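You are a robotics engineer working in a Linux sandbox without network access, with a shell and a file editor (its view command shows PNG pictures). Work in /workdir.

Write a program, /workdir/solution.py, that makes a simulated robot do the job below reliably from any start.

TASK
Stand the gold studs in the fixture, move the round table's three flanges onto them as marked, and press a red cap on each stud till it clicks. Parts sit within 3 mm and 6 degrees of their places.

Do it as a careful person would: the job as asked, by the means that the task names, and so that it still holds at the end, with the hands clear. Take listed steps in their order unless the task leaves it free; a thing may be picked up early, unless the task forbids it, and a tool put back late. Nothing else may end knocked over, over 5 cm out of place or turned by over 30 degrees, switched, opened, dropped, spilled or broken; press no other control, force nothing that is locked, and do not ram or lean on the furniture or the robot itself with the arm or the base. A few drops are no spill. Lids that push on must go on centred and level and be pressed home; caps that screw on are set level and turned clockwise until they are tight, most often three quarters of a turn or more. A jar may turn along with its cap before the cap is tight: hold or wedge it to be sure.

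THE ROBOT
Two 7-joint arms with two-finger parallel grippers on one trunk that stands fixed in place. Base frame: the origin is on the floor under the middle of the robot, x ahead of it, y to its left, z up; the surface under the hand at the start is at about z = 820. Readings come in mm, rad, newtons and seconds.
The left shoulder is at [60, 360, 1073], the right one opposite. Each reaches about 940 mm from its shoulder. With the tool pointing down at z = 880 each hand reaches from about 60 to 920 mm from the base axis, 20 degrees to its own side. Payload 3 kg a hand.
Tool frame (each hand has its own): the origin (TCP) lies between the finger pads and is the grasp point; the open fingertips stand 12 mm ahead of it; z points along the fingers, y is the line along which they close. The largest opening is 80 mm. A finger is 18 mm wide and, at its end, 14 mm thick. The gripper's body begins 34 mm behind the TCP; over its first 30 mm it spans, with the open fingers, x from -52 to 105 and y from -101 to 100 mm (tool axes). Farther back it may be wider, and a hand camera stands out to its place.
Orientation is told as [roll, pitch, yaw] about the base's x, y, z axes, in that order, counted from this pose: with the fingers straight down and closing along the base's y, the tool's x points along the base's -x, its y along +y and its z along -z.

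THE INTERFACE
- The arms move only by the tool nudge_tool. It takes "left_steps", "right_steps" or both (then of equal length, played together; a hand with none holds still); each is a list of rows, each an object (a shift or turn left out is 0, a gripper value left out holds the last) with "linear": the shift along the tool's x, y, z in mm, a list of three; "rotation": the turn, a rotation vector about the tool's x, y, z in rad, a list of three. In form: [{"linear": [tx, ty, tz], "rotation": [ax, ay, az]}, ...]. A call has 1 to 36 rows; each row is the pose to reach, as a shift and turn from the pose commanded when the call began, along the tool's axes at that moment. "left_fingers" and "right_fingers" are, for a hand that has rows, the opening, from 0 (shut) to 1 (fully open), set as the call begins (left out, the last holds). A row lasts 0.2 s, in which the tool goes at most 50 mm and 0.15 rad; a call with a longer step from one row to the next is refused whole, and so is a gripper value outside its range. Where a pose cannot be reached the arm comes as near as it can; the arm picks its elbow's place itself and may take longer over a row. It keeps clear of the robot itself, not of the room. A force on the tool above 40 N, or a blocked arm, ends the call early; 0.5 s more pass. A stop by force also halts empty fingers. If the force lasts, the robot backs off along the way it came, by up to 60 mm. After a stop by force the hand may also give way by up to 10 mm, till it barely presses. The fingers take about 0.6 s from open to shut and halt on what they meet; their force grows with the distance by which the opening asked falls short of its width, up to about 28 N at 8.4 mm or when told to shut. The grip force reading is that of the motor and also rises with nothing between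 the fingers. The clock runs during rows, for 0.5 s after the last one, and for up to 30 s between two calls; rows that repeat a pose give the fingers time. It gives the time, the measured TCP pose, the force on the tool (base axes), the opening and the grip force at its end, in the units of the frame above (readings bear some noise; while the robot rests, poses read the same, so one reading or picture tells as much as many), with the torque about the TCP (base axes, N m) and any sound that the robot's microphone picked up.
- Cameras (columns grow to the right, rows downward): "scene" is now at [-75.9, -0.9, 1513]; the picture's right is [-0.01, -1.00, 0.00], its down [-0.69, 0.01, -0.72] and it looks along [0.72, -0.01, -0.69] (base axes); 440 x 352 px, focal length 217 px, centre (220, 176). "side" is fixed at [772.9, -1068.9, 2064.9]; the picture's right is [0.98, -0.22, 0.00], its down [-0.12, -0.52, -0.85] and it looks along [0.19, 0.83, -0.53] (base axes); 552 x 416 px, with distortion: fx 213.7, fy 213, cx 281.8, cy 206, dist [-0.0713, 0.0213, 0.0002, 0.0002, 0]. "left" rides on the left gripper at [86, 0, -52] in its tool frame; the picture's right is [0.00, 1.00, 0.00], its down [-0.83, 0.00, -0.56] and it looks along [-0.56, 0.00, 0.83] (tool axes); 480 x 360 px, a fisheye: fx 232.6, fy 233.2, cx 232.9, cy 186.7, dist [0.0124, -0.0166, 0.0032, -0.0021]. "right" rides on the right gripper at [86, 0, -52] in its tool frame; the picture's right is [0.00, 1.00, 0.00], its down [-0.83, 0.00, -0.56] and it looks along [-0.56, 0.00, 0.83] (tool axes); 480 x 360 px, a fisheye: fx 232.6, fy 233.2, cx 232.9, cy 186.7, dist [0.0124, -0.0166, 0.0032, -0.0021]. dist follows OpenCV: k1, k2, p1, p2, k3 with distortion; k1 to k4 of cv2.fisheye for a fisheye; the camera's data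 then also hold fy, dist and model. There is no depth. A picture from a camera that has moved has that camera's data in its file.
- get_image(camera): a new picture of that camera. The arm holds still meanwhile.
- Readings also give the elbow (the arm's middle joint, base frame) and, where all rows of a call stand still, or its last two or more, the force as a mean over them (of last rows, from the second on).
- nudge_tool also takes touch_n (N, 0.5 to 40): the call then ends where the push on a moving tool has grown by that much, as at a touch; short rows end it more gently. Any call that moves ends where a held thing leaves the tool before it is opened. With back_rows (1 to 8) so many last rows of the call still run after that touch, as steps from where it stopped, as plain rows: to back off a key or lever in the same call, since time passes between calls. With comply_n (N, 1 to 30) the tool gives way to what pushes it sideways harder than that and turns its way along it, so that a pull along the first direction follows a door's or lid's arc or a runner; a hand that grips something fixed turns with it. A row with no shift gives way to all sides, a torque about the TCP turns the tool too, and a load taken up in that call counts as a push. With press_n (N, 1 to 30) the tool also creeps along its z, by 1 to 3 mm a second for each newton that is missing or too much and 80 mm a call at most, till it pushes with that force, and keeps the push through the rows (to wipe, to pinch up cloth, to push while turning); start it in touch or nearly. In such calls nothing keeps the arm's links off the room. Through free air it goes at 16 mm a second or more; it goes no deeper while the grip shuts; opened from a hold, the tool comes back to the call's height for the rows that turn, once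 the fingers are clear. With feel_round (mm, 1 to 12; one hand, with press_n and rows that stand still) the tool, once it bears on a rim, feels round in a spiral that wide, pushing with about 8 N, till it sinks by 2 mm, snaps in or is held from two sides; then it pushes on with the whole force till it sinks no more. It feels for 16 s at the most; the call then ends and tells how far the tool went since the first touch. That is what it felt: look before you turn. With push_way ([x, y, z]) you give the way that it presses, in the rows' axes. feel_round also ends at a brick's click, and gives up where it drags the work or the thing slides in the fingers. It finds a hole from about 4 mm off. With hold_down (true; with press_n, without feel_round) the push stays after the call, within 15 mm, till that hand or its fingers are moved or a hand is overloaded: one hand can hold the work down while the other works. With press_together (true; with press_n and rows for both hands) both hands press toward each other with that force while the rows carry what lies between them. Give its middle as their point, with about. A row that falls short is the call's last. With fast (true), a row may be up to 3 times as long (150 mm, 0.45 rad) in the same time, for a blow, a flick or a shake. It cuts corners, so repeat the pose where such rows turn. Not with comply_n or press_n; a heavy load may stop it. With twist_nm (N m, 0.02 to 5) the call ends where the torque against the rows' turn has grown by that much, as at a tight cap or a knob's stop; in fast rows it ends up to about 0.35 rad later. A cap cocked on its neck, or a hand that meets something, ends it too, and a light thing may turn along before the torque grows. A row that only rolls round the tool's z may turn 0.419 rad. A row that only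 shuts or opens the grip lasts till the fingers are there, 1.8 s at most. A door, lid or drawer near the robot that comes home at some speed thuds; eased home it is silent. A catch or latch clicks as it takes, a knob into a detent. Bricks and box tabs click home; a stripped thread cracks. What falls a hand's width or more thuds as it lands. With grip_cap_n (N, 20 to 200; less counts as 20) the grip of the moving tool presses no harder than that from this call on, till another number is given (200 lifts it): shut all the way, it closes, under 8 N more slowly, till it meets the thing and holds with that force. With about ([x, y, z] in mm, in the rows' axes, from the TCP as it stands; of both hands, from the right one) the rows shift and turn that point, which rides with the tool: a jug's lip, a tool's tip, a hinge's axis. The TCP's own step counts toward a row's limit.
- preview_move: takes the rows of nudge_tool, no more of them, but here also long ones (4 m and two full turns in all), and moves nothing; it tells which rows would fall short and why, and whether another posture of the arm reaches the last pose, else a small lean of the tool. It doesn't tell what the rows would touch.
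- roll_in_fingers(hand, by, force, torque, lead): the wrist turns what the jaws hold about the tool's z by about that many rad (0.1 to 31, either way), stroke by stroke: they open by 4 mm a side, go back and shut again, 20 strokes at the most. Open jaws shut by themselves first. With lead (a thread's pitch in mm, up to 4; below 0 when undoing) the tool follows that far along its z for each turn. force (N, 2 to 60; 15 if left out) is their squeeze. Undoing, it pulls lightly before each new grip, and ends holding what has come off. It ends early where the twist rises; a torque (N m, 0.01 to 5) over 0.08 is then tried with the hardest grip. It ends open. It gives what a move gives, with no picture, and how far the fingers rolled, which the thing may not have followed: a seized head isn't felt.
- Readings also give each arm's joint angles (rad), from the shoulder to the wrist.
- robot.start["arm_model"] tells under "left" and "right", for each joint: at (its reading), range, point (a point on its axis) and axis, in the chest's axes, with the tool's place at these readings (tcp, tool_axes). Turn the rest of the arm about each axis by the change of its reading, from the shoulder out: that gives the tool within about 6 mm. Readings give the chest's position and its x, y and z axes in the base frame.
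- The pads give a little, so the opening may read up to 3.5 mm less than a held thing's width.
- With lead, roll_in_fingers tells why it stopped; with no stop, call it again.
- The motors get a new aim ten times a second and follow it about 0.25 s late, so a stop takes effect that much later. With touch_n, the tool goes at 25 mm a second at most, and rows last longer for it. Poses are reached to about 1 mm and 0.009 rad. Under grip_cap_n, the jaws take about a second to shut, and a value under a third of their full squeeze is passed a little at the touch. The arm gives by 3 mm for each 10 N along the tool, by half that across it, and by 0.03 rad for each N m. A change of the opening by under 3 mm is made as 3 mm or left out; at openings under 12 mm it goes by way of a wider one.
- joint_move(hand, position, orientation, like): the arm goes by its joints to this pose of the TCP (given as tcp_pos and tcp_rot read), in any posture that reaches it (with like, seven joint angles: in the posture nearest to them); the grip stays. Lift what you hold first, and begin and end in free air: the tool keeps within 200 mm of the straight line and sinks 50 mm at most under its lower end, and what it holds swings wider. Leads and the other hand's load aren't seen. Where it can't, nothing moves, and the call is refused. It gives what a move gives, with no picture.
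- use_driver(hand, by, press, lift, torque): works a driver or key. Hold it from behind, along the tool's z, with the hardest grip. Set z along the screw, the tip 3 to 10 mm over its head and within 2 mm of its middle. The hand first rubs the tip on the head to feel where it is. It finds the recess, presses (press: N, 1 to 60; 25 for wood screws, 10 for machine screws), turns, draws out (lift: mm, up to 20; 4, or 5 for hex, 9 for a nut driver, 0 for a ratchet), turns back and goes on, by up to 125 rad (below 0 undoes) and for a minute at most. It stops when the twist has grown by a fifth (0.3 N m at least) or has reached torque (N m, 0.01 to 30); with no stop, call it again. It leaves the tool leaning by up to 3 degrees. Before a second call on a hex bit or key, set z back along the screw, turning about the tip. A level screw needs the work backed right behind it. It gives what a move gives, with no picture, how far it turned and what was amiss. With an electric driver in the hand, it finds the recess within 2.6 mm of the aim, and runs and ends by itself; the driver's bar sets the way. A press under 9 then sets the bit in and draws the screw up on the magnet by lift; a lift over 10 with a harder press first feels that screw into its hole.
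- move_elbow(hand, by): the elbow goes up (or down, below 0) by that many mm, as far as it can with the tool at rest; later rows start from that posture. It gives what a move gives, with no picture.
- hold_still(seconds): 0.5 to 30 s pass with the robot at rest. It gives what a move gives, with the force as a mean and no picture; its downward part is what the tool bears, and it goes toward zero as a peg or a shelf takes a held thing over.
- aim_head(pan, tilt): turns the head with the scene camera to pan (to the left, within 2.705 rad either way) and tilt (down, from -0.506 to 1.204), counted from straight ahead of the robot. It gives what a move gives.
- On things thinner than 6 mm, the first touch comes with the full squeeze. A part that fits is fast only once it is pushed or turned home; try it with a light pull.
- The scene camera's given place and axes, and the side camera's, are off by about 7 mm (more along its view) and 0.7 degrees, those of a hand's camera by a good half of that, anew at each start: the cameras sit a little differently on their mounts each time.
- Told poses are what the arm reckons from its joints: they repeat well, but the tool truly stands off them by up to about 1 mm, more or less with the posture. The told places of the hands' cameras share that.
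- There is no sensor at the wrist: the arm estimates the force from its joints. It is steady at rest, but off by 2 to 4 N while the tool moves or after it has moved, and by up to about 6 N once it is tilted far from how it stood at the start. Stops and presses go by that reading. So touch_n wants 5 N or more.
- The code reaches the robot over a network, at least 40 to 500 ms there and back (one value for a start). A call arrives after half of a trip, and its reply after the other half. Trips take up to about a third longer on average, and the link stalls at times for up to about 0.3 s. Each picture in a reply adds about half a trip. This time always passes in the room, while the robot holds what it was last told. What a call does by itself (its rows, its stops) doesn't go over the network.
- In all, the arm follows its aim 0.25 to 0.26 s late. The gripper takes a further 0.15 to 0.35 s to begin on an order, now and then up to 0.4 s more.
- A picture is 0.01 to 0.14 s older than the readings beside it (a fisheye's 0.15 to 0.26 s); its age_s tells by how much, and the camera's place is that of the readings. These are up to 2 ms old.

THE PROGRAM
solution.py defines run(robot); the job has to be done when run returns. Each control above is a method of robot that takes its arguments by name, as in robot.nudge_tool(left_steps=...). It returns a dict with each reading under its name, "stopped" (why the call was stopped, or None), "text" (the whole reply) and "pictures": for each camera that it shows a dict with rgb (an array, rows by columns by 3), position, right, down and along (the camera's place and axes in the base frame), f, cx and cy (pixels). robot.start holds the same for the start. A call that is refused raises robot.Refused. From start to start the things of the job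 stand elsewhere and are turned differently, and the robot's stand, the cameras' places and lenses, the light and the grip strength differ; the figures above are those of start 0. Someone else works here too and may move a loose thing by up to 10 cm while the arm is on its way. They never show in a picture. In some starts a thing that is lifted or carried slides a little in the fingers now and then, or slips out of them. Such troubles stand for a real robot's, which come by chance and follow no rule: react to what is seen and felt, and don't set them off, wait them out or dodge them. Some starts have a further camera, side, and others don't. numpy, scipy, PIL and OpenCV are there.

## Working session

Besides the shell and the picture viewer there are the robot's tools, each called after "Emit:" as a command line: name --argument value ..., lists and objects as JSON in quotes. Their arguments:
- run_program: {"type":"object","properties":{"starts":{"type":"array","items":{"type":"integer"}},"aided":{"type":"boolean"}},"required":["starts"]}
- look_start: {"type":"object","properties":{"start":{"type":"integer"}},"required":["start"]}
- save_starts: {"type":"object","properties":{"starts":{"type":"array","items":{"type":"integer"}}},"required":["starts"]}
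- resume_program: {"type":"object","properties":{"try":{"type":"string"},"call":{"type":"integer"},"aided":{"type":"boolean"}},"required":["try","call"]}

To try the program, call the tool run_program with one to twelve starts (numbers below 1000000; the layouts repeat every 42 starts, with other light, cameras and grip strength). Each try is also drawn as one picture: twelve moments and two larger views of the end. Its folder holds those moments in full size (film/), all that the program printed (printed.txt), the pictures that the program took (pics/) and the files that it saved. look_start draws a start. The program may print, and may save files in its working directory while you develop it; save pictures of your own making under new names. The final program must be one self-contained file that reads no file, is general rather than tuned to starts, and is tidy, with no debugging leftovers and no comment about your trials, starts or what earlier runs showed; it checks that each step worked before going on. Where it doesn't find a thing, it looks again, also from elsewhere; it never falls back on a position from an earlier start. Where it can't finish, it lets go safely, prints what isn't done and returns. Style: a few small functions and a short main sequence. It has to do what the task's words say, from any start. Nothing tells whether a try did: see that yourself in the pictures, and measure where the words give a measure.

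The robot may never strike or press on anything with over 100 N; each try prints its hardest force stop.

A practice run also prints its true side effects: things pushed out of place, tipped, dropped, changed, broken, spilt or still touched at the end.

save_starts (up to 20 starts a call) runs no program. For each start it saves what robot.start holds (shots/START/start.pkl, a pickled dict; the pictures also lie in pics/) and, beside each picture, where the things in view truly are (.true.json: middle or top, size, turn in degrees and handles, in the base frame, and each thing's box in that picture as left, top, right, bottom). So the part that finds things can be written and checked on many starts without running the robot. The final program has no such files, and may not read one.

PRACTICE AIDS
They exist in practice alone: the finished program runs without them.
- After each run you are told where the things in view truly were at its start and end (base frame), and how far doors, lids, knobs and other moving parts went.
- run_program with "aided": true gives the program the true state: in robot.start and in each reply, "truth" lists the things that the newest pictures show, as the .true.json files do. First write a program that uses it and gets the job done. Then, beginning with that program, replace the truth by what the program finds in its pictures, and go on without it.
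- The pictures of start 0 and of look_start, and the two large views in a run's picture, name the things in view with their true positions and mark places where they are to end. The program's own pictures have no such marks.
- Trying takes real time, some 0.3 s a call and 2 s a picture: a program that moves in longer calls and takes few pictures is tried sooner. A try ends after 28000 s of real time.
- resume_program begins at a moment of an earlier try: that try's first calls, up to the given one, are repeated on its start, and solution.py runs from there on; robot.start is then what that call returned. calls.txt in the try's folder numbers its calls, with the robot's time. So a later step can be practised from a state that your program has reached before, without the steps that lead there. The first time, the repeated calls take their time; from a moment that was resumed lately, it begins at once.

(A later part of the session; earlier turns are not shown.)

```bash
cd /workdir; cat src/h_grip.py src/i_put.py
```

```text
# ---------------------------------------------------------------- gripping

PITCHES = (0, 6, -6, 12, -12, 17, 22, -24, -33, 30, 38, 45, 53)
TIPPING_PITCH = -30
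RAKE_HOLDS = combinations(np.arange(-180, 180, 15), (0, 18, 35, 45, 53))      # the hand's turn and pitch


def tip_drop(pitch):
    """How far the fingers' lowest corner is below the TCP."""
    return 12.5 * np.cos(np.radians(pitch)) + 9 * abs(np.sin(np.radians(pitch)))


def grips(anchor, width, span, yaws, pitches, depths, slides=(0,), cost=0):
    """Ways to pinch a line through the anchor: rows of pose, width and cost.

    The line reaches span[0] along the yaw and span[1] up, both ways. The fingers end at a depth below the anchor, and
    the anchor is a slide ahead of the TCP. Grips that get little of the line between the pads cost more."""
    yaw, pitch, depth, slide = combinations(yaws, pitches, depths, slides)
    poses = pose_at(anchor - heading(yaw) * slide[:, None] + UP * (tip_drop(pitch) - depth)[:, None], yaw, pitch)
    line = (span[0] * heading(yaw) + span[1] * UP)[:, None] * np.linspace(-1, 1, 25)[:, None]
    x, _, z = np.moveaxis((anchor + line - poses[:, None, :3]) @ tool_axes(poses), -1, 0)
    held = np.minimum(np.mean((abs(x) < 8.5) & (z > -7) & (z < 11), 1) * 2 * max(span), 16)
    costs = cost + 0.3 * abs(pitch) + 2 * (16 - held) + 0.5 * abs(slide) + abs(depth - depths[0])
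    return np.c_[poses, np.full(len(yaw), width), costs][held > 5]


def top_grips(part):
    """Grips straight from above on a standing stud or cap."""
    return grips(part.centre, DIAMETER[part.kind], (0, 12), np.arange(0, 360 * part.standing, 15), [0], [3.5])


def tipping_grips(part):
    """Grips from which the wrist can tip a lying part onto its foot, or lay down a cap that is upside down."""
    yaws, slide = ([part.pose[3]], 6 if part.kind == "cap" else 9) if part.lying else (np.arange(0, 360, 30), 2)
    return grips(part.centre, DIAMETER[part.kind], (12, 0), yaws, [TIPPING_PITCH], [5.7], [slide], cost=-70)


def wall_grips(part, angles=(90, 270), sides=(-90,), pitches=(0,)):
    """Grips on a flange with one finger in its middle hole, at angles from its long axis; it tapers toward its ends."""
    rows = []
    for angle in angles:
        taper = np.radians(max(abs(angle % 180 - 90) - 29, 0))
        width = np.round(min((35.5 + 9 * np.sin(taper)) / np.cos(taper), 59) - 18.8)
        anchor, = placed((18.8 + width / 2) * heading([-angle + 180]) - 3 * UP, part.pose)
        rows.append(grips(anchor, width, (9, 0), bearing(anchor - part.centre) - np.array(sides), pitches,
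                          (7.2, 6, 5.3, 4.7, 3.5) + (10, 13) * int(part.leaning), cost=0.4 * abs(angle % 180 - 90) + 70 * taper))
    return np.vstack(rows)


def rake_hands(rakes, turns, pitches):
    """Poses of a hand that holds the rake by its rear stud; with no turn, the fingers point along the rake."""
    return pose_at(placed(np.array([[46, 0, -21]]), rakes)[..., 0, :], rakes[..., 3] + 180 + turns, pitches)


def rake_grips(rake, turns, pitches, costs=0):
    """Grips on either stud of the rake."""
    ends = rake.pose, pose_at(rake.centre, rake.pose[3] + 180, *-rake.pose[4:])
    hands = np.vstack([rake_hands(end, turns, pitches) for end in ends])
    return np.c_[hands, np.full(len(hands), 10), costs + np.tile(0.2 * pitches + 10 * (abs(turns) < 25), 2)]


def any_grips(part):
    """All grips by which a part can be carried; a slanting one turns a lying part as the fingers shut."""
    if part.kind == "rake":
        return rake_grips(part, *RAKE_HOLDS)
    if part.flat:
        return wall_grips(part, np.r_[0, 41:140:7, 180, 221:320:7], (90, -90), PITCHES)
    rows = [] if part.standing else [tipping_grips(part)]
    if not part.lying:
        return np.vstack(rows + [grips(part.centre, DIAMETER[part.kind], (0, 12), np.arange(0, 360, 10), PITCHES,
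                                       (3.5, -3, -9, 10), (0, 4, -4, 8, -8))])
    for slant in np.arange(-82.5, 91, 7.5):
        across = 2 * abs((part.points() - part.centre) @ heading(part.pose[3] + slant + 90)).max()
        rows.append(grips(part.centre, np.ceil(across / 2) * 2 if slant else DIAMETER[part.kind], (11 - abs(slant) / 22, 0),
                          part.pose[3] + slant + np.r_[0, 180], PITCHES, (5.7, 4.3, 3), np.arange(-9, 10, 3),
                          cost=min(abs(slant), 110 - abs(slant))))
    shallow = grips(part.centre + 4 * UP, rows[-1][0, -2], (5, 0), part.pose[3] + np.r_[90, 270], PITCHES, (3.5, 2), cost=60)
    return np.vstack(rows + [shallow])


def way_in(goal, opening, prisms, load, load_prisms):
    """A path from high up, by a point close by, to the goal, that is free for the hand and for the load; or None."""
    back, least = heading(goal[3]) * np.sign(goal[4]), min(room(load, goal, load_prisms), 0.5) - 0.3
    for slope in np.radians([90, 78, 62, 45, 28] if goal[4] else [90]):
        near = shifted(goal, 42 * (UP * np.sin(slope) + back * np.cos(slope)))
        poses = trace([goal, near, shifted(near, 60 * UP)], 4)
        if clear(hand_skin(opening), poses, prisms, 0.9).all() and clear(load, poses, load_prisms, least).all():
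            return [shifted(near, 45 * UP), near, goal]
    return None


def approaches(cell, part, rows, arms, margin):
    """The grips that keep the margin to all sides, the best first: arm, path, opening and the width to expect."""
    others = cell.obstacles(part)
    prisms = widened(others if part.kind in FLANGES else cell.obstacles(), margin - 0.9)
    poses, (widths, costs) = np.tile(rows[:, :-2], (2, 1)), np.tile(rows[:, -2:], (2, 1)).T
    snug = np.arange(len(poses)) >= len(rows)
    openings, costs = widths + np.where(snug, max(3 + 2 * margin, 3.5), 15), costs + 12 * snug
    free = np.zeros(len(poses), bool)
    for width, opening in set(zip(widths, openings)):
        some = np.flatnonzero((widths == width) & (openings == opening))
        some = some[clear(hand_skin(opening), poses[some], prisms, 0.9)]
        free[some] = clear(hand_skin(width)[:2 * len(FINGER)], poses[some], widened(others, min(margin, 0)), 0.9)
    best = np.flatnonzero(free)[np.argsort(costs[free])[:4000]]
    tight = ~clear(hand_skin(20), poses[best], widened(others[1:], margin + 3), 0.9)
    for arm, pose, k in cell.ranked(arms, poses[best], costs[best] + 20 * tight)[:300]:
        load, opening = (part.points() - pose[:3]) @ tool_axes(pose), openings[best[k]]
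        path = way_in(pose, opening, prisms, load, widened(others, min(margin - 2.4, 0)))
        if path:
            yield arm, path, opening, widths[best[k]]


def plain_grips(part):
    return wall_grips(part) if part.flat else top_grips(part)


def at_hand(cell, part):
    """Whether the left hand can take the part from above, well away from the fixture and the round table."""
    x, y, z = cell.station.local(part.centre)
    return ((x < -310 or y < -320) and z < 860 and not part.leaning
            and any(approaches(cell, part, plain_grips(part), [cell.left], 3)))


def confirm(cell, part, view):
    """Fits a part to a close view of it, unless it is hidden there; raises Trouble if it is not in its place."""
    if part.support([view])[0] > 0.4:
        part.fit([view])
        if not part.shows_in([view]):
            cell.parts.remove(part)
            raise Trouble(f"a {part.kind} is not where it was")
        part.orient(view)


def close_in(cell, part, plans):
    """Goes near the part by the best of the plans (arm, path, opening, ...) and looks at it; plans anew if it is off.

    Gives the plan and a last small correction for it, or None if there is no plan."""
    for lenience in (1, 1.3, 1.8, 2.4):
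        plan = cell.begin(plans())
        if not plan:
            return None
        (arm, (_, near, goal, *_), opening, *_), planned, cell.focus = plan, part.pose, part.centre
        if opening != arm.opening:
            arm.fingers(opening)
        arm.move(near)
        confirm(cell, part, look(cell, arm))
        turn = part.pose[3] - planned[3]
        shift = part.centre + spin(turn) @ (goal - planned)[:3] - goal[:3]
        if max(norm(shift) / 2.2, abs(turn) / (1.5 if part is cell.rake else 8)) < lenience and part.pose[4] == planned[4]:
            return *plan, shift
    raise Trouble(f"a {part.kind} was not made out")


def pick(cell, part, choices, arms, margin=2.4):
    """Picks the part up by the best of the grips that `choices` gives; the arm that has it, or None if none can."""
    plan = close_in(cell, part, lambda: approaches(cell, part, choices(part), arms, margin))
    if plan:
        arm, path, _, width, shift = plan
        grasp(cell, arm, part, shifted(path[-1], shift), width)
    return plan and arm


def grasp(cell, arm, part, goal, width):
    with arm.visit(goal):
        if norm(arm.pose[:3] - goal[:3]) > 3.5:
            raise Trouble(f"the hand met something on its way to a {part.kind}")
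        opening = arm.opening
        arm.fingers(0)
        if not DIAMETER.get(part.kind, min(width, 17)) - 4 < arm.width < width + 2.5:
            arm.fingers(opening)
            raise Trouble(f"the fingers missed a {part.kind}")
        if not part.flat and arm.width < DIAMETER[part.kind] + 2:
            part.pose[3] += wrap(2 * (goal[3] - part.pose[3])) / 2 if part.lying else goal[3] - part.pose[3]
        cell.parts.remove(part)
        arm.take(part)


# ---------------------------------------------------------------- putting down

def resting(arm, centres, yaws, pitch):
    """Poses of the hand that set the held part on the bench at these places."""
    poses = pose_at(centres, yaws, pitch)
    poses[:, :2] -= (arm.carried(poses) - poses)[:, :2]
    lowest = min(placed(arm.load(), poses[0])[:, 2].min() + 0.6, placed(hand_skin(0), poses[0])[:, 2].min() - 1.2)
    return shifted(poses, (BENCH - lowest) * UP)


def release(cell, arm):
    part = arm.held
    part.pose, arm.held, cell.focus = arm.carried(arm.pose), None, arm.pose[:3]
    arm.fingers(min(arm.width + 15, 80))
    cell.parts.append(part)
    return part


def handy(cell, arm, pose):
    """Whether the held part, set down from this pose, can be gripped for its next step."""
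    part = Part(arm.held.kind, arm.carried(pose))
    part.pose[5] = 0
    if part.flat or part.standing:
        part.pose[4] = 0
        return part.kind == "rake" or at_hand(cell, part)
    return any(approaches(cell, part, tipping_grips(part), cell.arms, 4))


def put_down(cell, arm, poses, costs):
    """Sets the held part down from the best free and handy one of the poses, and checks that it rests there."""
    prisms, skin = widened(cell.obstacles()[1:], 4), np.vstack([hand_skin(arm.width + 15), arm.load()])
    free = room(skin, poses, prisms, 2) > 1
    poses = [pose for _, pose, _ in cell.ranked([arm], poses[free], costs[free])]
    poses = chain((pose for pose in poses[:150] if handy(cell, arm, pose)), poses)
    paths = (way_in(pose, arm.width + 15, prisms, arm.load(), prisms) for pose in poses)
    option = cell.begin((arm, path[1:]) for path in paths if path)
    if not option:
        raise Trouble(f"there is no place for a {arm.held.kind}")
    with arm.visit(option[1][-1], step=3.5, force=6):
        part = release(cell, arm)
    part.pose[4:] = LYING[part.kind] if part.lying else 0, 0
    part.pose[2] += BENCH - part.points()[:, 2].min()
    confirm(cell, part, look(cell, arm))


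def tipped_pitch(arm):
    """The pitch at which the hand sets its part down: on its foot, if the grip allows that."""
    part, pitch = arm.carried(arm.pose), arm.pose[4]
    if arm.held.flat or abs(pitch - TIPPING_PITCH) > 1.5 or abs(part[4]) < 45:
        return pitch
    if abs(part[4]) > 135:
        return pitch + 83
    return min(pitch - part[4] - 7, 60) if part[4] < 0 and abs(wrap(arm.grip[3])) < 25 else pitch


def set_aside(cell, arm):
    """Puts the held part on the free bench before the fixture: standing ones in rows, others in the open."""
    x, y, yaws = combinations([-430, -385, -340], np.arange(-720, 350, 22), np.arange(0, 360, 30))
    places, kind = cell.station.point(x, y, 830), arm.held.kind
    poses = resting(arm, places, yaws, tipped_pitch(arm))
    parts, space = arm.carried(poses), gap(places, cell.obstacles()[1:], 130)
    distance = norm((places - arm.held.centre)[:, :2], axis=1)
    costs, strain = 0.03 * distance + 30 * (distance < 50), cell.left.strain(pose_at(places, -70))
    if arm.held.flat:
        costs += strain + 0.8 * (130 - space) + (kind == "rake") * 0.1 * abs(places[:, 1])
    elif abs(parts[0, 4]) < 45:
        costs += strain + 0.6 * (x + 430) + 500 * (space < 33)
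    else:
        next_grips = pose_at(places + 6 * UP, parts[:, 3], TIPPING_PITCH)
        blocked = ~clear(hand_skin(30), next_grips, cell.obstacles()[1:], 5)
        costs += 0.4 * (130 - space) + 12 * (x < -400) + 80 * blocked + np.minimum(*(other.strain(next_grips) for other in cell.arms))
    put_down(cell, arm, poses, costs)


def tidy(cell, part, margin=2.4):
    """Brings a part to the free bench, or one step nearer to standing there; tells whether it could be gripped."""
    arm = pick(cell, part, any_grips, cell.arms, margin)
    if arm:
        set_aside(cell, arm)
    return bool(arm)
```

```bash
cd /workdir; cat src/j_rake.py
```

```text
# ---------------------------------------------------------------- pushing parts to where the fingers can take them

RAKE_PLACE, RAKE_LEVELS, RAKE_OVER = (-180, -940, 823), (828.5, 834.5), 841.5
RAKE_SKIN = np.vstack([SKINS["rake"], rod(10, (-14, -30), 3) - [46, 0, 0]])
RAKE_EDGES = [      # a point on the edge, the angle of its normal, and how unsure a push with it is
    (34.7, 21.2, 61, 0), (42.6, 16.8, 61, 3), (26.8, 25.6, 61, 3), (49.6, 13, 61, 10), (57.3, 6.5, 30, 22), (59, 0, 0, 26),
    (0, 35.5, 90, 12), (-34.7, 21.2, 119, 0), (-26.8, 25.6, 119, 3)]
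FINGERTIPS = ((0, (-14, 14)), (80, (40, 54)), (80, (-54, -40)))      # an opening, and the tip's two sides (tool y)
RAKE_HOLE = [(0, 0, normal, -10) for normal in (30, 90, 150)]       # a lying cap is caught in the middle hole
EASY_PLACES = np.array([      # where the hand gets at a part, and how narrow each place is
    *((-191, y, 0) for y in range(-120, 121, 20)), (-175, -128, 0), (-160, -138, 0), (-145, -143, 0), (-128, -154, 8),
    (-113, -167, 12), (-101, -175, 12), (-89, -181, 10), (-76, -188, 8), (-66, -201, 3), (-55, -208, 3),
    (-55, -265, 0), (-65, -285, 0), (-70, -305, 0), (-75, -325, 0), (-135, -350, 0)])


def find_rake(cell):
    """Looks for the spare studded flange, which serves as a rake, where it was last or where it belongs."""
    place = cell.rake.centre if cell.rake else cell.station.point(*RAKE_PLACE)
    views = []
    for _ in range(4):
        views += filter(None, [look_at(cell, cell.arms, place * [1, 1, 0] + 823 * UP, None, 65, 200, views)])
        if len(views) > 1:
            rake = best_part("rake", views, grid(120, 6) + [*place[:2], 823])
            if rake.shows_in(views):
                if cell.rake and abs(wrap(rake.pose[3] - cell.rake.pose[3])) > 90:
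                    rake.pose[3] += 180
                cell.rake_home = cell.rake_home if cell.rake else rake.pose.copy()
                cell.rake, cell.parts = rake, cell.parts + [rake]
                return
    raise Trouble("the spare flange was not found")


def rake_is_out(cell):
    if not cell.rake:
        return False
    change = cell.rake.pose - cell.rake_home
    return cell.rake.leaning or norm(change[:3]) > 15 or abs(wrap(change[3])) > 15


def fetch_rake(cell):
    """Brings the rake to the free bench, where both hands can take it in any way."""
    if not any(tidy(cell, cell.rake, margin) for margin in (2.4, 0.3)):
        raise Trouble("the spare flange is out of reach")


def return_rake(cell):
    """Puts the rake back as it was found, by a grip that also suits that place."""
    arm, home = cell.right, Part("rake", cell.rake_home)
    hands = rake_grips(home, *RAKE_HOLDS)[:, :-2]
    costs = 2 * arm.strain(hands) + 500 * (room(hand_skin(25), hands, cell.obstacles(cell.rake)[1:]) < 7)
    if cell.rake.leaning or not pick(cell, cell.rake, lambda rake: rake_grips(rake, *RAKE_HOLDS, costs), [arm]):
        return fetch_rake(cell)
    offsets, turns = np.vstack([ring(0, 1), ring(8, 6)] * 3), np.repeat([0, -5, 5], 7)
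    poses = resting(arm, home.centre + offsets, home.pose[3] - arm.grip[3] + turns, arm.pose[4])
    put_down(cell, arm, poses, norm(offsets, axis=1) + abs(turns))


def goals_for(cell, part):
    """The easy places that are in reach, not crowded, and not where the part already is: x, y, z and narrowness."""
    goals = cell.station.point(*EASY_PLACES.T[:2], 822.5)
    hands = pose_at(goals + 15 * UP, bearing(goals - cell.station.origin), 17)
    usable = (np.minimum(*(arm.strain(hands) for arm in cell.arms)) < 85) & (norm((goals - part.centre)[:, :2], axis=1) > 10)
    crowded = gap(goals, cell.obstacles(part, cell.rake)[FIXED:]) < 30
    return np.c_[goals, EASY_PLACES[:, 2] + 40 * crowded][usable]


def remoteness(cell, goals, points):
    """How far points on the bench are from the goals; a push that is barred counts as a long way."""
    points = (points * [1, 1, 0] + 822.5 * UP)[:, None]
    ways, prisms = goals[:, :3] - points, cell.station.prisms()[1:]
    ahead = gap(points + np.linspace(0.1, 1, 10)[:, None, None, None] * ways, prisms, 6).min(0) < 5
    behind = gap(points - 30 * unit(ways) + 10 * UP, prisms, 16) < 15
    under = np.maximum(TABLE_RADIUS - norm((points[:, 0] - cell.station.origin)[:, :2], axis=1), 0)
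    lengths = norm(ways, axis=-1)
    return (lengths + goals[:, 3] + (lengths > 10) * (150 * ahead + 90 * behind)).min(1) + under


def barriers(cell, margin, *ignored):
    """What a pushing tool has to avoid: the furniture, by the margin, and the loose parts."""
    prisms = cell.obstacles(cell.rake, *ignored)
    return np.vstack([widened(prisms[1:FIXED], margin), widened(prisms[FIXED:], 1.5)])


def strokes(cell, part, skin, starts, margin, within, ignored=()):
    """Straight pushes that bring a part nearer to an easy place, and within so much of it: cost, start's number, shift.

    The best come first; pushes like those that were made before cost more."""
    (poses, ways, doubts), prisms, goals = starts, barriers(cell, margin, part, *ignored), goals_for(cell, part)
    doubts = doubts + sum(30 * (norm(poses[:, :3] - pose[:3], axis=1) + abs(wrap(poses[:, 3] - pose[3])) < 25) for pose in cell.pushes)
    foot, others = part.points()[part.points()[:, 2] < part.centre[2]] + UP, cell.obstacles(part, cell.rake, *ignored)
    k, found, most = np.arange(len(poses)), [], min(within, remoteness(cell, goals, part.centre[None])[0] - 6)
    for length in (0, *range(8, 32, 4), *range(32, 150, 8)):
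        moves = max(length - 5, 0) * heading(np.arange(0, 360, 10))
        passable = gap(foot + moves[:, None], others, 4).min(1) > min(gap(foot, others).min(), 0.5) - 0.3
        k = k[passable[ways[k] // 10]]
        k = k[clear(skin, shifted(poses[k], length * heading(ways[k])), prisms)]
        left = remoteness(cell, goals, part.centre + moves)[ways[k] // 10]
        found.append(np.c_[doubts[k] * (0.5 + length / 60) + 0.15 * length + left, k, length * heading(ways[k])][left < most])
    found = np.vstack(found)
    return [(cost, int(k), np.array(shift)) for cost, k, *shift in found[np.argsort(found[:, 0])]]


def sweep(arm, poses, rise):
    """Feels its way from pose to pose as far as it gets, and comes back; given a rise, it lifts off the last stretch."""
    with ExitStack() as way_back:
        if not any(way_back.enter_context(arm.visit(pose, step=5, force=9)) for pose in poses[:-1]):
            start = arm.pose
            arm.feel(poses[-1], step=5, force=9)
            arm.nudge(between(arm.pose, shifted(arm.pose, rise * UP) if rise else start, 12, 5))


def find_again(cell, part, start, end):
    """Looks for a part after a push from start to end."""
    cell.parts.remove(part)
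    cell.pushes.append(start)
    cell.focus = part.centre + (end - start)[:3]
    look_round(cell, cell.focus)


def finger_starts(cell, part, sides):
    """Poses of the hand with the fingertip between two sides (tool y) just behind the part; the ways; how unsure that is."""
    way, yaw, pitch, aside, level = combinations(np.arange(0, 360, 10), np.arange(0, 360, 15), (0, 16, -16, 35), (0, -6, 6), (2, 5, 8))
    poses = pose_at(np.outer(part.points()[:, 2].min() + level + tip_drop(pitch), UP), yaw, pitch)
    tips, ahead = placed(np.array([*product((-9, 9), sides, (12.5, 4))]), poses) * [1, 1, 0], heading(way)
    slack = 3.5 + np.einsum("ijk,ik->ij", tips - tips.mean(1, keepdims=True), ahead).max(1) + (
        (part.centre - part.points()) @ ahead.T).max(0)
    poses[:, :2] = (part.centre - tips.mean(1) - slack[:, None] * ahead + aside[:, None] * heading(way + 90))[:, :2]
    doubts = 0.5 * abs((way - yaw + 45) % 90 - 45) + 1.5 * abs(aside) + 0.1 * abs(pitch) + level
    return poses, way, doubts + np.minimum(*(arm.strain(poses) for arm in cell.arms))


def finger_plans(cell, found):
    """Arm, path and opening for each stroke (cost, start, shift, opening) that a hand can get to, the best first."""
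    for _, start, shift, opening in sorted(found, key=lambda stroke: stroke[0]):
        for arm, pose, _ in cell.ranked(cell.arms, start[None], 0):
            path = way_in(pose, opening, widened(cell.obstacles(), 0.5), np.zeros((0, 3)), [])
            if path:
                yield arm, path + [shifted(pose, shift)], opening


def finger_stroke(cell, part, find, dip=0):
    """Makes the best stroke of those that `find` gives, lower by the dip, and looks again; tells whether there was one."""
    plan = close_in(cell, part, lambda: finger_plans(cell, find()))
    if plan:
        arm, (_, _, start, end), *_ = plan
        sweep(arm, shifted(np.array([start, end]), -dip * UP), 3 * dip)
        find_again(cell, part, start, end)
    return bool(plan)


def shoves(cell, part, within):
    """Pushes with the shut fingers or with one finger of the open hand."""
    for opening, sides in FINGERTIPS:
        starts = finger_starts(cell, part, sides)
        for cost, k, shift in strokes(cell, part, hand_skin(opening), starts, 1.5, within)[:80]:
            yield cost, starts[0][k], shift, opening


def rolls(cell, cap):
    """Strokes of a fingertip just over a lying cap that would roll it nearer to an easy place."""
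    way, yaw, behind, aside = combinations(cap.pose[3] + np.r_[-90, 90], np.arange(0, 360, 10), (5, 2, -1, -3), (0, -5, 5))
    moves, goals = (behind + 7)[:, None] * heading(way), goals_for(cell, cap)
    tips = cap.centre + 21 * UP - behind[:, None] * heading(way) + aside[:, None] * heading(way + 90)
    gains = remoteness(cell, goals, cap.centre[None]) - remoteness(cell, goals, cap.centre + moves)
    for opening, sides in FINGERTIPS:
        starts, skin = pose_at(tips - np.mean(sides) * heading(yaw + 90), yaw), hand_skin(opening) + 3.5 * UP
        free = [clear(skin, shifted(starts, share * moves), barriers(cell, 1, cap)) for share in (0, 1, 2)]
        for k in np.flatnonzero(np.all(free, 0) & (gains > 3)):
            yield abs(aside[k]) - 3 * behind[k], starts[k], 2 * moves[k], opening


def shove(cell, part, within):
    return finger_stroke(cell, part, lambda: shoves(cell, part, within))


def roll(cell, part):
    return part.kind == "cap" and part.lying and finger_stroke(cell, part, lambda: rolls(cell, part), dip=3.5)


def rake_starts(part):
    """Poses of the rake with an edge just behind the part, the ways to push from them, and how unsure that is."""
    levels = [level for level in RAKE_LEVELS if level - 2 < part.points()[:, 2].max()]
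    edges = np.array(RAKE_EDGES + RAKE_HOLE if part.kind == "cap" and part.lying else RAKE_EDGES)
    way, edge, mirror, lean, level = combinations(np.arange(0, 360, 10), range(len(edges)), (1, -1), (0, -12, 12, -24, 24), levels)
    x, y, normal, doubt = (edges[edge] * np.c_[mirror ** 2, mirror, mirror, mirror ** 2]).T
    facing, yaw = heading(way + lean), way + lean - normal
    body = part.points()[part.points()[:, 2] > RAKE_LEVELS[0] - 4]
    slack = np.where(edge < len(RAKE_EDGES), 4.5 + ((part.centre - body) @ facing.T).max(0), -3)
    rakes = pose_at(part.centre - slack[:, None] * facing - x[:, None] * heading(yaw) - y[:, None] * heading(yaw + 90), yaw)
    rakes[:, 2] = level
    return rakes, way, doubt + 0.5 * abs(lean) + 3 * (level - RAKE_LEVELS[0])


def rake_ways(rake, prisms):
    """Ways for the rake to its first pose: down from above, level in under the round table, and down again."""
    lifted = pose_at([*rake[:2], RAKE_OVER], rake[3])
    for length, early, way in product((0, 30, 60, 95, 130), (0, 16), heading(np.arange(0, 360, 20))):
        path = [shifted(lifted, length * way + 90 * UP), shifted(lifted, length * way), shifted(lifted, early * way), rake]
        if early <= length and (length or way[0] == 1) and clear(RAKE_SKIN, trace(path, 6), prisms).all():
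            yield np.array([shifted(path[1], 22 * UP), *path[1:]])


def rake_plans(cell, part, margin, *limits):
    """The strokes that a hand can make, the best first: arm, the rake's path and last rise, and the grip's turn and pitch."""
    (turns, pitches), hand, alone = RAKE_HOLDS, hand_skin(10), Part("rake", pose_at([0, 0, 823], 0))
    usable = np.flatnonzero(clear(hand_skin(25), rake_hands(alone.pose, turns, pitches), alone.prisms(), 1.5))
    fitting, ways, starts, prisms = {}, {}, rake_starts(part), barriers(cell, 2)
    for _, key, shift in strokes(cell, part, RAKE_SKIN, starts, margin, *limits):
        rake, holds = starts[0][key], fitting.get(key, usable)
        rise = (RAKE_OVER - rake[2]) * (norm(rake[:2] - part.centre[:2]) < 10)
        for share in (0, 1, 0.5, 0.25, 0.75)[key in fitting:]:
            holds = holds[clear(hand, rake_hands(shifted(rake, share * shift), turns[holds], pitches[holds]), prisms)]
            fitting.setdefault(key, holds)
        holds = holds[clear(hand, rake_hands(shifted(rake, shift + rise * UP), turns[holds], pitches[holds]), prisms)]
        costs = 0.2 * pitches[holds] + 10 * (abs(np.sin(np.radians(turns[holds]))) < 0.4)
        for arm, _, k in cell.ranked(cell.arms, rake_hands(rake, turns[holds], pitches[holds]), costs)[:6]:
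            turn, pitch = turns[holds[k]], pitches[holds[k]]
            if key not in ways:
                ways[key] = list(islice(rake_ways(rake, barriers(cell, margin)), 30))
            for path in ways[key]:
                hands = rake_hands(trace(path, 5), turn, pitch)
                if arm.strain(hands).max() < 85 and clear(hand, hands, prisms).all():
                    yield arm, np.vstack([path, shifted(rake, shift)]), rise, turn, pitch
                    break
            else:
                fitting[key] = fitting[key][fitting[key] != holds[k]]


def rake_out(cell, part, *limits):
    """Draws a part some way out from under the round table; tells whether there was a stroke for it."""
    for arm, path, rise, turn, pitch in islice(rake_plans(cell, part, *limits), 12):
        if not cell.rake:
            find_rake(cell)
        if cell.rake.leaning or cell.station.local(cell.rake.centre)[0] > -310:
            fetch_rake(cell)
        hands = rake_hands(path, turn, pitch)
        hands[:, 3] = arm.wound(hands[-2])[3]
        if pick(cell, cell.rake, lambda rake: rake_grips(rake, np.array([turn]), pitch), [arm]):
            if cell.try_travel(arm, hands):
                sweep(arm, hands[1:], rise)
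            set_aside(cell, arm)
            find_again(cell, part, *path[-2:])
            return True
    return False
```

```bash
cd /workdir; cat src/k_job.py; cat dev.py; cat hl.sh lg.sh t_st.py
```

```text
# ---------------------------------------------------------------- assembling

def offset(cell, part):
    """How far a part is from the nearest place for it."""
    return min(part.centre - places(cell, part.kind), key=norm)


def over_place(cell, part):
    aligned = abs(wrap(2 * (part.pose[3] - cell.station.yaw - 90))) < 8 and norm(part.pose[4:]) < 12 if part.flat else part.standing
    return aligned and norm(offset(cell, part)[:2]) < (2.2 if part.kind == "stud" else 3.5)


def in_place(cell, part):
    return over_place(cell, part) and -4 < offset(cell, part)[2] < 2.2 and (part.pressed or part.kind == "stud")


def free_place(cell, kind):
    taken = [part.centre - offset(cell, part) for part in cell.all(kind) if over_place(cell, part)]
    return next(place for place in places(cell, kind) if all(norm(place - other) > 1 for other in taken))


def hover(cell, arm, poses, lift, opening):
    """Goes to just above the best of the poses, and gives that pose."""
    spaces = room(hand_skin(opening), poses, cell.obstacles(*cell.all(*FLANGES, "cap"))[1:], 12)
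    option = cell.begin((arm, [shifted(pose, lift * UP), pose]) for _, pose, _ in cell.ranked([arm], poses, -8 * spaces))
    if not option:
        raise Trouble("the fixture is out of reach")
    cell.focus = option[1][-1][:3]
    return option[1][-1]


def holding(arm, centre, yaws):
    """Poses of the upright hand that bring the middle of what it holds to the centre."""
    poses = pose_at(centre, yaws)
    return shifted(poses, centre - arm.carried(poses)[..., :3])


def take_up(cell, part):
    """Picks the part up from above with the left hand; if that cannot get at it, the part is moved elsewhere."""
    if not pick(cell, part, plain_grips, [cell.left]):
        gather(cell, [part])
        raise Trouble(f"a {part.kind} was out of the left hand's reach")
    return cell.left


def seat_stud(cell, stud):
    arm, place = take_up(cell, stud), free_place(cell, "stud")
    goal = hover(cell, arm, holding(arm, place, np.arange(0, 360, 30)), 14, 25)
    with arm.visit(shifted(goal, -3 * UP), step=2, force=6):
        if arm.pose[2] > goal[2] + 1.6:
            arm.press(8, feel_round=3)
        if norm((arm.pose - goal)[:3] / [1, 1, 1.3]) > 5:
            raise Trouble("a stud has not found its pocket")
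        release(cell, arm)
    stud.pose[:3] = place
    confirm(cell, stud, look(cell, arm))


def examine(cell, arm):
    """Looks at how a flange sits in the hand."""
    flange, view = arm.held, arm.look().furnish(cell.station.prisms()[:1])
    *centre, yaw, pitch, _ = arm.carried(arm.pose)
    flange.choose([view], np.vstack([pose_at(centre + grid(6, 2), yaw + turn, pitch) for turn in range(-12, 13, 2)]))
    flange.fit([view])
    if not flange.shows_in([view]):
        raise Trouble(f"the {flange.kind} flange was not made out in the hand")
    arm.take(flange)


def lay_flange(cell, flange):
    arm, (place,) = take_up(cell, flange), places(cell, flange.kind)
    examine(cell, arm)
    yaw = cell.station.yaw - 90 - wrap(2 * arm.grip[3]) / 2
    goal = hover(cell, arm, holding(arm, place + 8 * UP, [yaw]), 30, 32)
    with arm.visit(goal, step=2.5, force=6):
        if arm.pose[2] > goal[2] + 12:
            raise Trouble(f"the {flange.kind} flange does not go over its studs")
        release(cell, arm)
    flange.pose[:3] = place


def cap_stud(cell, cap):
    arm, place = take_up(cell, cap), free_place(cell, "cap")
    goal = hover(cell, arm, holding(arm, place, np.arange(0, 360, 30)), 30, 30)
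    with arm.visit(goal, step=2.5, force=6):
        if arm.pose[2] > goal[2] + 15:
            arm.press(8, feel_round=5)
        if arm.pose[2] > goal[2] + 15:
            arm.grip[4] += 180
            raise Trouble("a cap does not go over its stud; it may be upside down")
        clicked = any(arm.press(force).get("heard") for force in (20, 26))
        arm.nudge(shifted(arm.pose, 6 * UP)[None])      # takes the push off
        release(cell, arm)
    cap.pose[:3], cap.pressed = place, clicked


def press_home(cell, part):
    """Pushes a flange or a cap down with the fingertips, which also measures how high it sits."""
    arm, place = cell.left, part.centre - offset(cell, part)
    opening, force, top = (34, 10, 3) if part.flat else (0, 30, 12)
    goal = hover(cell, arm, pose_at(place + (top + 12.5) * UP, cell.station.yaw + np.r_[0, 180]), 38, opening)
    arm.fingers(opening)
    with arm.visit(shifted(goal, -3 * UP), step=3, force=6):
        arm.press(force)
        part.pose[:3], part.pressed = place + (arm.pose[2] - goal[2]) * UP, True
    if not in_place(cell, part):
        raise Trouble(f"a {part.kind} does not go home")


def inspect(cell):
    """Looks at the whole fixture, each seat from two sides."""
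    views = [look_at(cell, [cell.left], cell.station.point(FIXTURE_X, y, 850), yaw, 45, 170) for y in SEATS_Y for yaw in (35, -35)]
    review(cell, [view for view in views if view])


def gather(cell, parts):
    """Brings one of the parts nearer to hand in the surest way there is: with the fingers, else with the rake."""
    parts = sorted(parts, key=lambda part: (cell.station.local(part.centre)[0] > -310, -norm(cell.station.local(part.centre)[:2])))
    small = [part for part in parts if not part.flat]
    beside = [other for other in cell.parts if other not in parts and (other is cell.rake or not over_place(cell, other))
              and other.centre[2] < TABLE_TOP and gap(np.vstack([part.points() for part in parts]), other.prisms()).min() < 25]
    ways = [(tidy, parts, 2.4), (tidy, parts, 1.4), (tidy, beside, 1.4), (shove, small, 20), (rake_out, small, 5, 22), (rake_out, small, 2, 22),
            (tidy, parts, 0.3), (rake_out, small, 5, 999), (rake_out, small, 2, 999), (shove, small, 999),
            (rake_out, small, 2, 999, small), (roll, small), (tidy, parts, -2.2)]
    if not any(way(cell, part, *options) for way, some, *options in ways for part in some):
        stuck = cell.chance.choice(parts)
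        cell.focus, stuck.glimpsed = stuck.centre, True
        raise Trouble(f"a {parts[0].kind} is out of reach")


def advance(cell):
    """Takes the next step of the job, going by what is known; tells whether there was one."""
    if cell.rake and cell.rake not in cell.parts:
        find_rake(cell)
    take_stock(cell)
    todo = [part for part in cell.all(*NEEDED) if not in_place(cell, part)]
    high = [part for part in todo if part.kind != "stud" and over_place(cell, part)]
    studs, flanges, caps = ([part for part in todo if part.kind in kinds] for kinds in (["stud"], FLANGES, ["cap"]))
    lowered = [part for part in flanges if part.centre[2] < TABLE_TOP]
    remote = [part for part in studs + caps + lowered if part not in high and not at_hand(cell, part)]
    stage = (bool(studs), bool(flanges), bool(caps))
    if high:
        press_home(cell, high[0])
    elif remote:
        gather(cell, remote)
    elif rake_is_out(cell):
        return_rake(cell)
    elif stage != cell.inspected and not studs:
        inspect(cell)
        cell.inspected = stage
    elif studs:
        seat_stud(cell, studs[0])
    elif lowered:
        lay_flange(cell, lowered[0])
    elif flanges:
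        gather(cell, flanges)
    elif caps:
        cap_stud(cell, caps[0])
    else:
        return False
    return True


def recover(cell):
    """After a setback: puts down what the hands still hold, and looks at where it happened."""
    cell.inspected = None
    for arm in cell.arms:
        arm.note(cell.robot.hold_still(seconds=0.5), arm.pose)
        if arm.held and arm.width < 4:
            arm.held, cell.focus = None, arm.held.centre
        if arm.held:
            set_aside(cell, arm)
    if cell.focus is not None:
        on_table = norm(cell.station.local(cell.focus)[:2]) < TABLE_RADIUS and cell.focus[2] > 880
        look_round(cell, np.r_[cell.focus[:2], 895 if on_table else 840])


def work(cell):
    """Goes on step by step till the job is done, or till too many setbacks come in a row."""
    for _ in range(300):
        try:
            if cell.setbacks:
                recover(cell)
            if not cell.seats:
                survey(cell)
            if not advance(cell):
                return
            cell.setbacks = 0
        except (Trouble, cell.robot.Refused) as trouble:
            print("Setback:", trouble)
            cell.setbacks += 1
            if cell.setbacks > 8:
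                return


def attempt(step, cell, *arguments):
    with suppress(Trouble, cell.robot.Refused):
        step(cell, *arguments)


def lower(cell, arm):
    with arm.visit(pose_at([*arm.pose[:2], BENCH], *arm.pose[3:])):
        release(cell, arm)


def empty_hands(cell):
    """What the hands still hold goes to the free bench, or else onto whatever is below them."""
    for step, arm in product((set_aside, lower), cell.arms):
        if arm.held:
            attempt(step, cell, arm)


def withdraw(cell):
    """Leaves things safe and tidy, whether the job is done or not."""
    empty_hands(cell)
    if rake_is_out(cell) and cell.rake in cell.parts:
        attempt(return_rake, cell)
        empty_hands(cell)
    for arm in cell.arms:
        attempt(Cell.park, cell, arm)


def report(cell):
    missing = {kind: count - sum(in_place(cell, part) for part in cell.all(kind)) for kind, count in NEEDED.items()}
    undone = [f"{count} {kind}{' flange' * (kind in FLANGES)} not in place" for kind, count in missing.items() if count]
    undone += ["the spare flange is not back in its place"] * int(rake_is_out(cell))
    print("Not done: " + ", ".join(undone) if undone else "Done.")


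def run(robot):
    cell = Cell(robot)
    work(cell)
    withdraw(cell)
    report(cell)
# ---- dev hooks
import pickle, time, functools, traceback, builtins, copy
np.set_printoptions(precision=1, suppress=True, linewidth=200)
REC=[]; T0=time.time(); STATE={'t':0,'truth':[],'calls':0,'depth':0,'cell':None,'last':None}
LOG=open('log.txt','w')
def log(*a): builtins.print('[%4.0f|%4.0f|c%d|v%d]'%(STATE['t'],time.time()-T0,STATE['calls'],len(REC))+' '*STATE['depth'],*a,flush=True,file=LOG)
NP=[0]
def print(*a):
    NP[0]+=1; log('###',*a)
    if NP[0]<9 or 'one' in a[0]: builtins.print('[%d]'%STATE['t'],' '.join(map(str,a))[:110])
def nm(p):
    if isinstance(p,Part):
        c=STATE['cell']
        return '%s%s'%(p.kind,np.r_[c.station.local(p.centre),p.pose[3:5+bool(p.leaning)]] if p.pose is not None else '')
    if isinstance(p,Arm): return p.side
    if isinstance(p,(list,tuple)): return '['+' '.join(nm(q) for q in p[:12])+']'
    if isinstance(p,(Cell,View)) or callable(p): return ''
    if isinstance(p,np.ndarray) and p.size>7: return 'A%s'%(p.shape,)
    return str(p)
KINDS={'gold stud':'stud','red thread cap':'cap','brass flange':'brass','copper flange':'copper','blue flange':'blue','bare studded flange':'rake'}
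def true_of(part):
    ts=[t for t in STATE['truth'] or [] if KINDS.get(t.get('name'))==part.kind]
    if not ts: return ''
    key=lambda t: np.array(t.get('centre',t.get('middle',[0,0,0])),float)
    t=min(ts,key=lambda t:norm(key(t)-part.centre))
    return 'err %s tyaw %s tilt %s'%(part.centre-key(t),t.get('yaw'),t.get('tilt'))
class Spy:
    def __init__(s,r): s.r=r; s.start=r.start; s.Refused=r.Refused
    def __getattr__(s,n):
        def call(**k):
            STATE['calls']+=1
            r=getattr(s.r,n)(**k); STATE['t']=r.get('time_s',STATE['t'])
            if n=='get_image': STATE['truth']=r.get('truth'); STATE['last']=r['pictures'][k['camera']]
            if n=='preview_move' and 'every row is in reach' not in r['text']: log('preview:',r['text'][:110])
            if n=='nudge_tool':
                side='left' if 'left_steps' in k else 'right'
                if r['stopped'] or r.get('heard') or 'press_n' in k or 'touch_n' in k or side+'_fingers' in k:
                    c=STATE['cell']; p=np.array(r[side+'_tcp_pos'])
                    log('nudge',side[0],{a:(round(b,2) if isinstance(b,float) else b) for a,b in k.items() if 'steps' not in a},'@',c.station.local(p) if c.station else p,'F',np.array(r[side+'_contact_force']),'w',r[side+'_grip_width'],'stop:',str(r['stopped'])[:70],r.get('heard') or '', r['text'].split('\n')[0][:150] if 'feel_round' in k else '')
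            return r
        return call
_look=Arm.look
def _look2(self):
    v=_look(self)
    pickle.dump(dict(pic=dict(STATE['last']),side=self.side,pose=self.pose.copy(),axes=self.axes.copy(),width=self.width,mount=self.mount.copy(),truth=STATE['truth']),open('view%03d.pkl'%len(REC),'wb'))
    REC.append(0); return v
Arm.look=_look2
def traced(name,after=None,before=True):
    f=globals()[name]
    def g(*a,**k):
        if before: log(name,*[nm(x) for x in a],k or '')
        STATE['depth']+=1
        try: r=f(*a,**k)
        finally: STATE['depth']-=1
        if after: after(r,*a)
        return r
    globals()[name]=g
for _n in 'seat_stud lay_flange cap_stud press_home inspect tidy shove roll rake_out return_rake fetch_rake recover set_aside look_round find_rake grasp'.split(): traced(_n)
traced('confirm',lambda r,c,p,v: log('confirm',nm(p),'sup %.2f %.2f'%p.support([v]),true_of(p)),False)
traced('examine',lambda r,c,a: log('examine',nm(a.held),'grip',a.grip,true_of(a.held)),False)
traced('review',lambda r,c,v: log('review',len(v),'lacking',lacking(c),*[nm(p) for p in c.parts if any(norm(p.centre-w.eye)<270 for w in v)]),False)
traced('calibrate',lambda r,a,v,s: log('calibrate',a.side,r[0].origin,'%.2f %.2f'%(r[0].yaw,r[1]),a.mount*[1,1,1,57,57,57]),False)
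_sweep=sweep
def sweep(arm,poses,rise):
    c=STATE['cell']; log('sweep',arm.side,*[np.r_[c.station.local(p[:3]),p[3:]] for p in poses],'rise',rise,'grip',arm.grip if arm.held else ''); _sweep(arm,poses,rise)
traced('find_again')
_nudge=Arm.nudge
def _nudge2(self,poses,**o):
    r=_nudge(self,poses,**o)
    if not o and (norm(self.pose[:3]-poses[-1,:3])>4 or norm(self.pose[3:]-poses[-1,3:])>2): log('SHORT',self.side,'at',self.pose,'goal',poses[-1],'rows',len(poses),'from',poses[0],'joints',np.round(r[self.side+'_joint angles'],2).tolist(),r['text'].split('\n')[0][:200])
    return r
Arm.nudge=_nudge2
_advance=advance
LIMIT=3600; GATHER_ONLY=False
def advance(cell):
    if STATE['t']>LIMIT: print('Not done: time limit'); return False
    r=cell.robot; cell.robot=None
    for a in cell.arms: a.robot=None
    pickle.dump(dict(calls=STATE['calls'],cell={k:v for k,v in cell.__dict__.items() if k in('focus','inspected','setbacks','rake_home','seats','pushes')},station=(cell.station.origin,cell.station.yaw),trays=cell.station.trays,parts=[(p.kind,p.pose) for p in cell.parts],pressed=[p.pressed for p in cell.parts],arms=[(a.mount,a.bias,a.pose,a.opening) for a in cell.arms]),open('state%04d.pkl'%STATE['calls'],'wb'))
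    cell.robot=r
    for a in cell.arms: a.robot=r
    return _advance(cell)
_init=Cell.__init__
def _init2(self,robot): STATE['cell']=self; _init(self,robot)
Cell.__init__=_init2
def restore(cell,d):
    cell.__dict__.update(d['cell']); cell.station=Station(*d['station']); cell.station.trays=d.get('trays',(-300,215)); cell.parts=[Part(*p) for p in d['parts']]
    for p,q in zip(cell.parts,d.get('pressed',[])): p.pressed=q
    cell.rake=next((p for p in cell.parts if p.kind=='rake'),None)
    for a,(m,b,p,o) in zip(cell.arms,d['arms']): a.mount,a.bias,a.opening=m,b,o; a.note(cell.robot.start,p)
    STATE['calls']=d['calls']
_seat=seat_stud
def seat_stud(*a):
    if GATHER_ONLY: print('gather done'); raise SystemError
    _seat(*a)
_run=run
def run(robot):
    try: _run(Spy(robot))
    except SystemError: pass
    except Exception:
        log(traceback.format_exc()); builtins.print(traceback.format_exc()[-700:])
#!/bin/bash
# hl.sh run t0 t1: headline log
awk -v a=$2 -v b=$3 '{t=substr($0,2,4)+0; if(t>=a&&t<=b) print}' runs/$1/log.txt | grep -E "^\[[^]]*\] *(###|seat_stud|lay_fl|cap_stud|press_home|grasp|sweep|return_rake|fetch_rake|inspect|find_rake|SHORT)" | sed -E "s/^\[ *([0-9]+)\| *[0-9]+\|c([0-9]+)\|v([0-9]+)\] */\1 c\2 v\3 /; s/ +/ /g; s/\[ /[/g; s/\.[0-9]*//g" | cut -c1-${4:-110}
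#!/bin/bash
# lg.sh run from to [width]: compact log between sim times
awk -v a=$2 -v b=$3 '{t=substr($0,2,4)+0; if(t>=a&&t<=b) print}' runs/$1/log.txt | sed -E "s/^\[ *([0-9]+)\| *[0-9]+\|c([0-9]+)\|v([0-9]+)\] */\1 c\2 v\3 /; s/np.float64//; s/stop: None//; s/ +/ /g; s/\[ /[/g; s/'//g; s/(left|right)_fingers/f/" | cut -c1-${4:-190}
from t_show import *
from sim0 import FakeRobot
def state(run,call):
    fs=sorted(glob.glob(f'runs/{run}/state*.pkl')); f=[f for f in fs if int(f[-8:-4])<=call][-1]
    d=pickle.load(open(f,'rb')); c=Cell(FakeRobot()); c.__dict__.update(d['cell']); c.station=Station(*d['station']); c.station.trays=d.get('trays',(-300,215)); c.parts=[Part(*p) for p in d['parts']]
    c.rake=next((p for p in c.parts if p.kind=='rake'),None)
    for a,(m,b,p,o) in zip(c.arms,d['arms']): a.mount,a.bias,a.opening,a.pose,a.axes=m,b,o,p,tool_axes(p)
    return c
def views(c,run,*ns): return [loadview(f'runs/{run}/view{n:03d}.pkl').furnish(c.station.prisms()) for n in ns]
def nm(c,p): return '%s%s'%(p.kind,np.r_[c.station.local(p.centre),p.pose[3:]].round(1))
```

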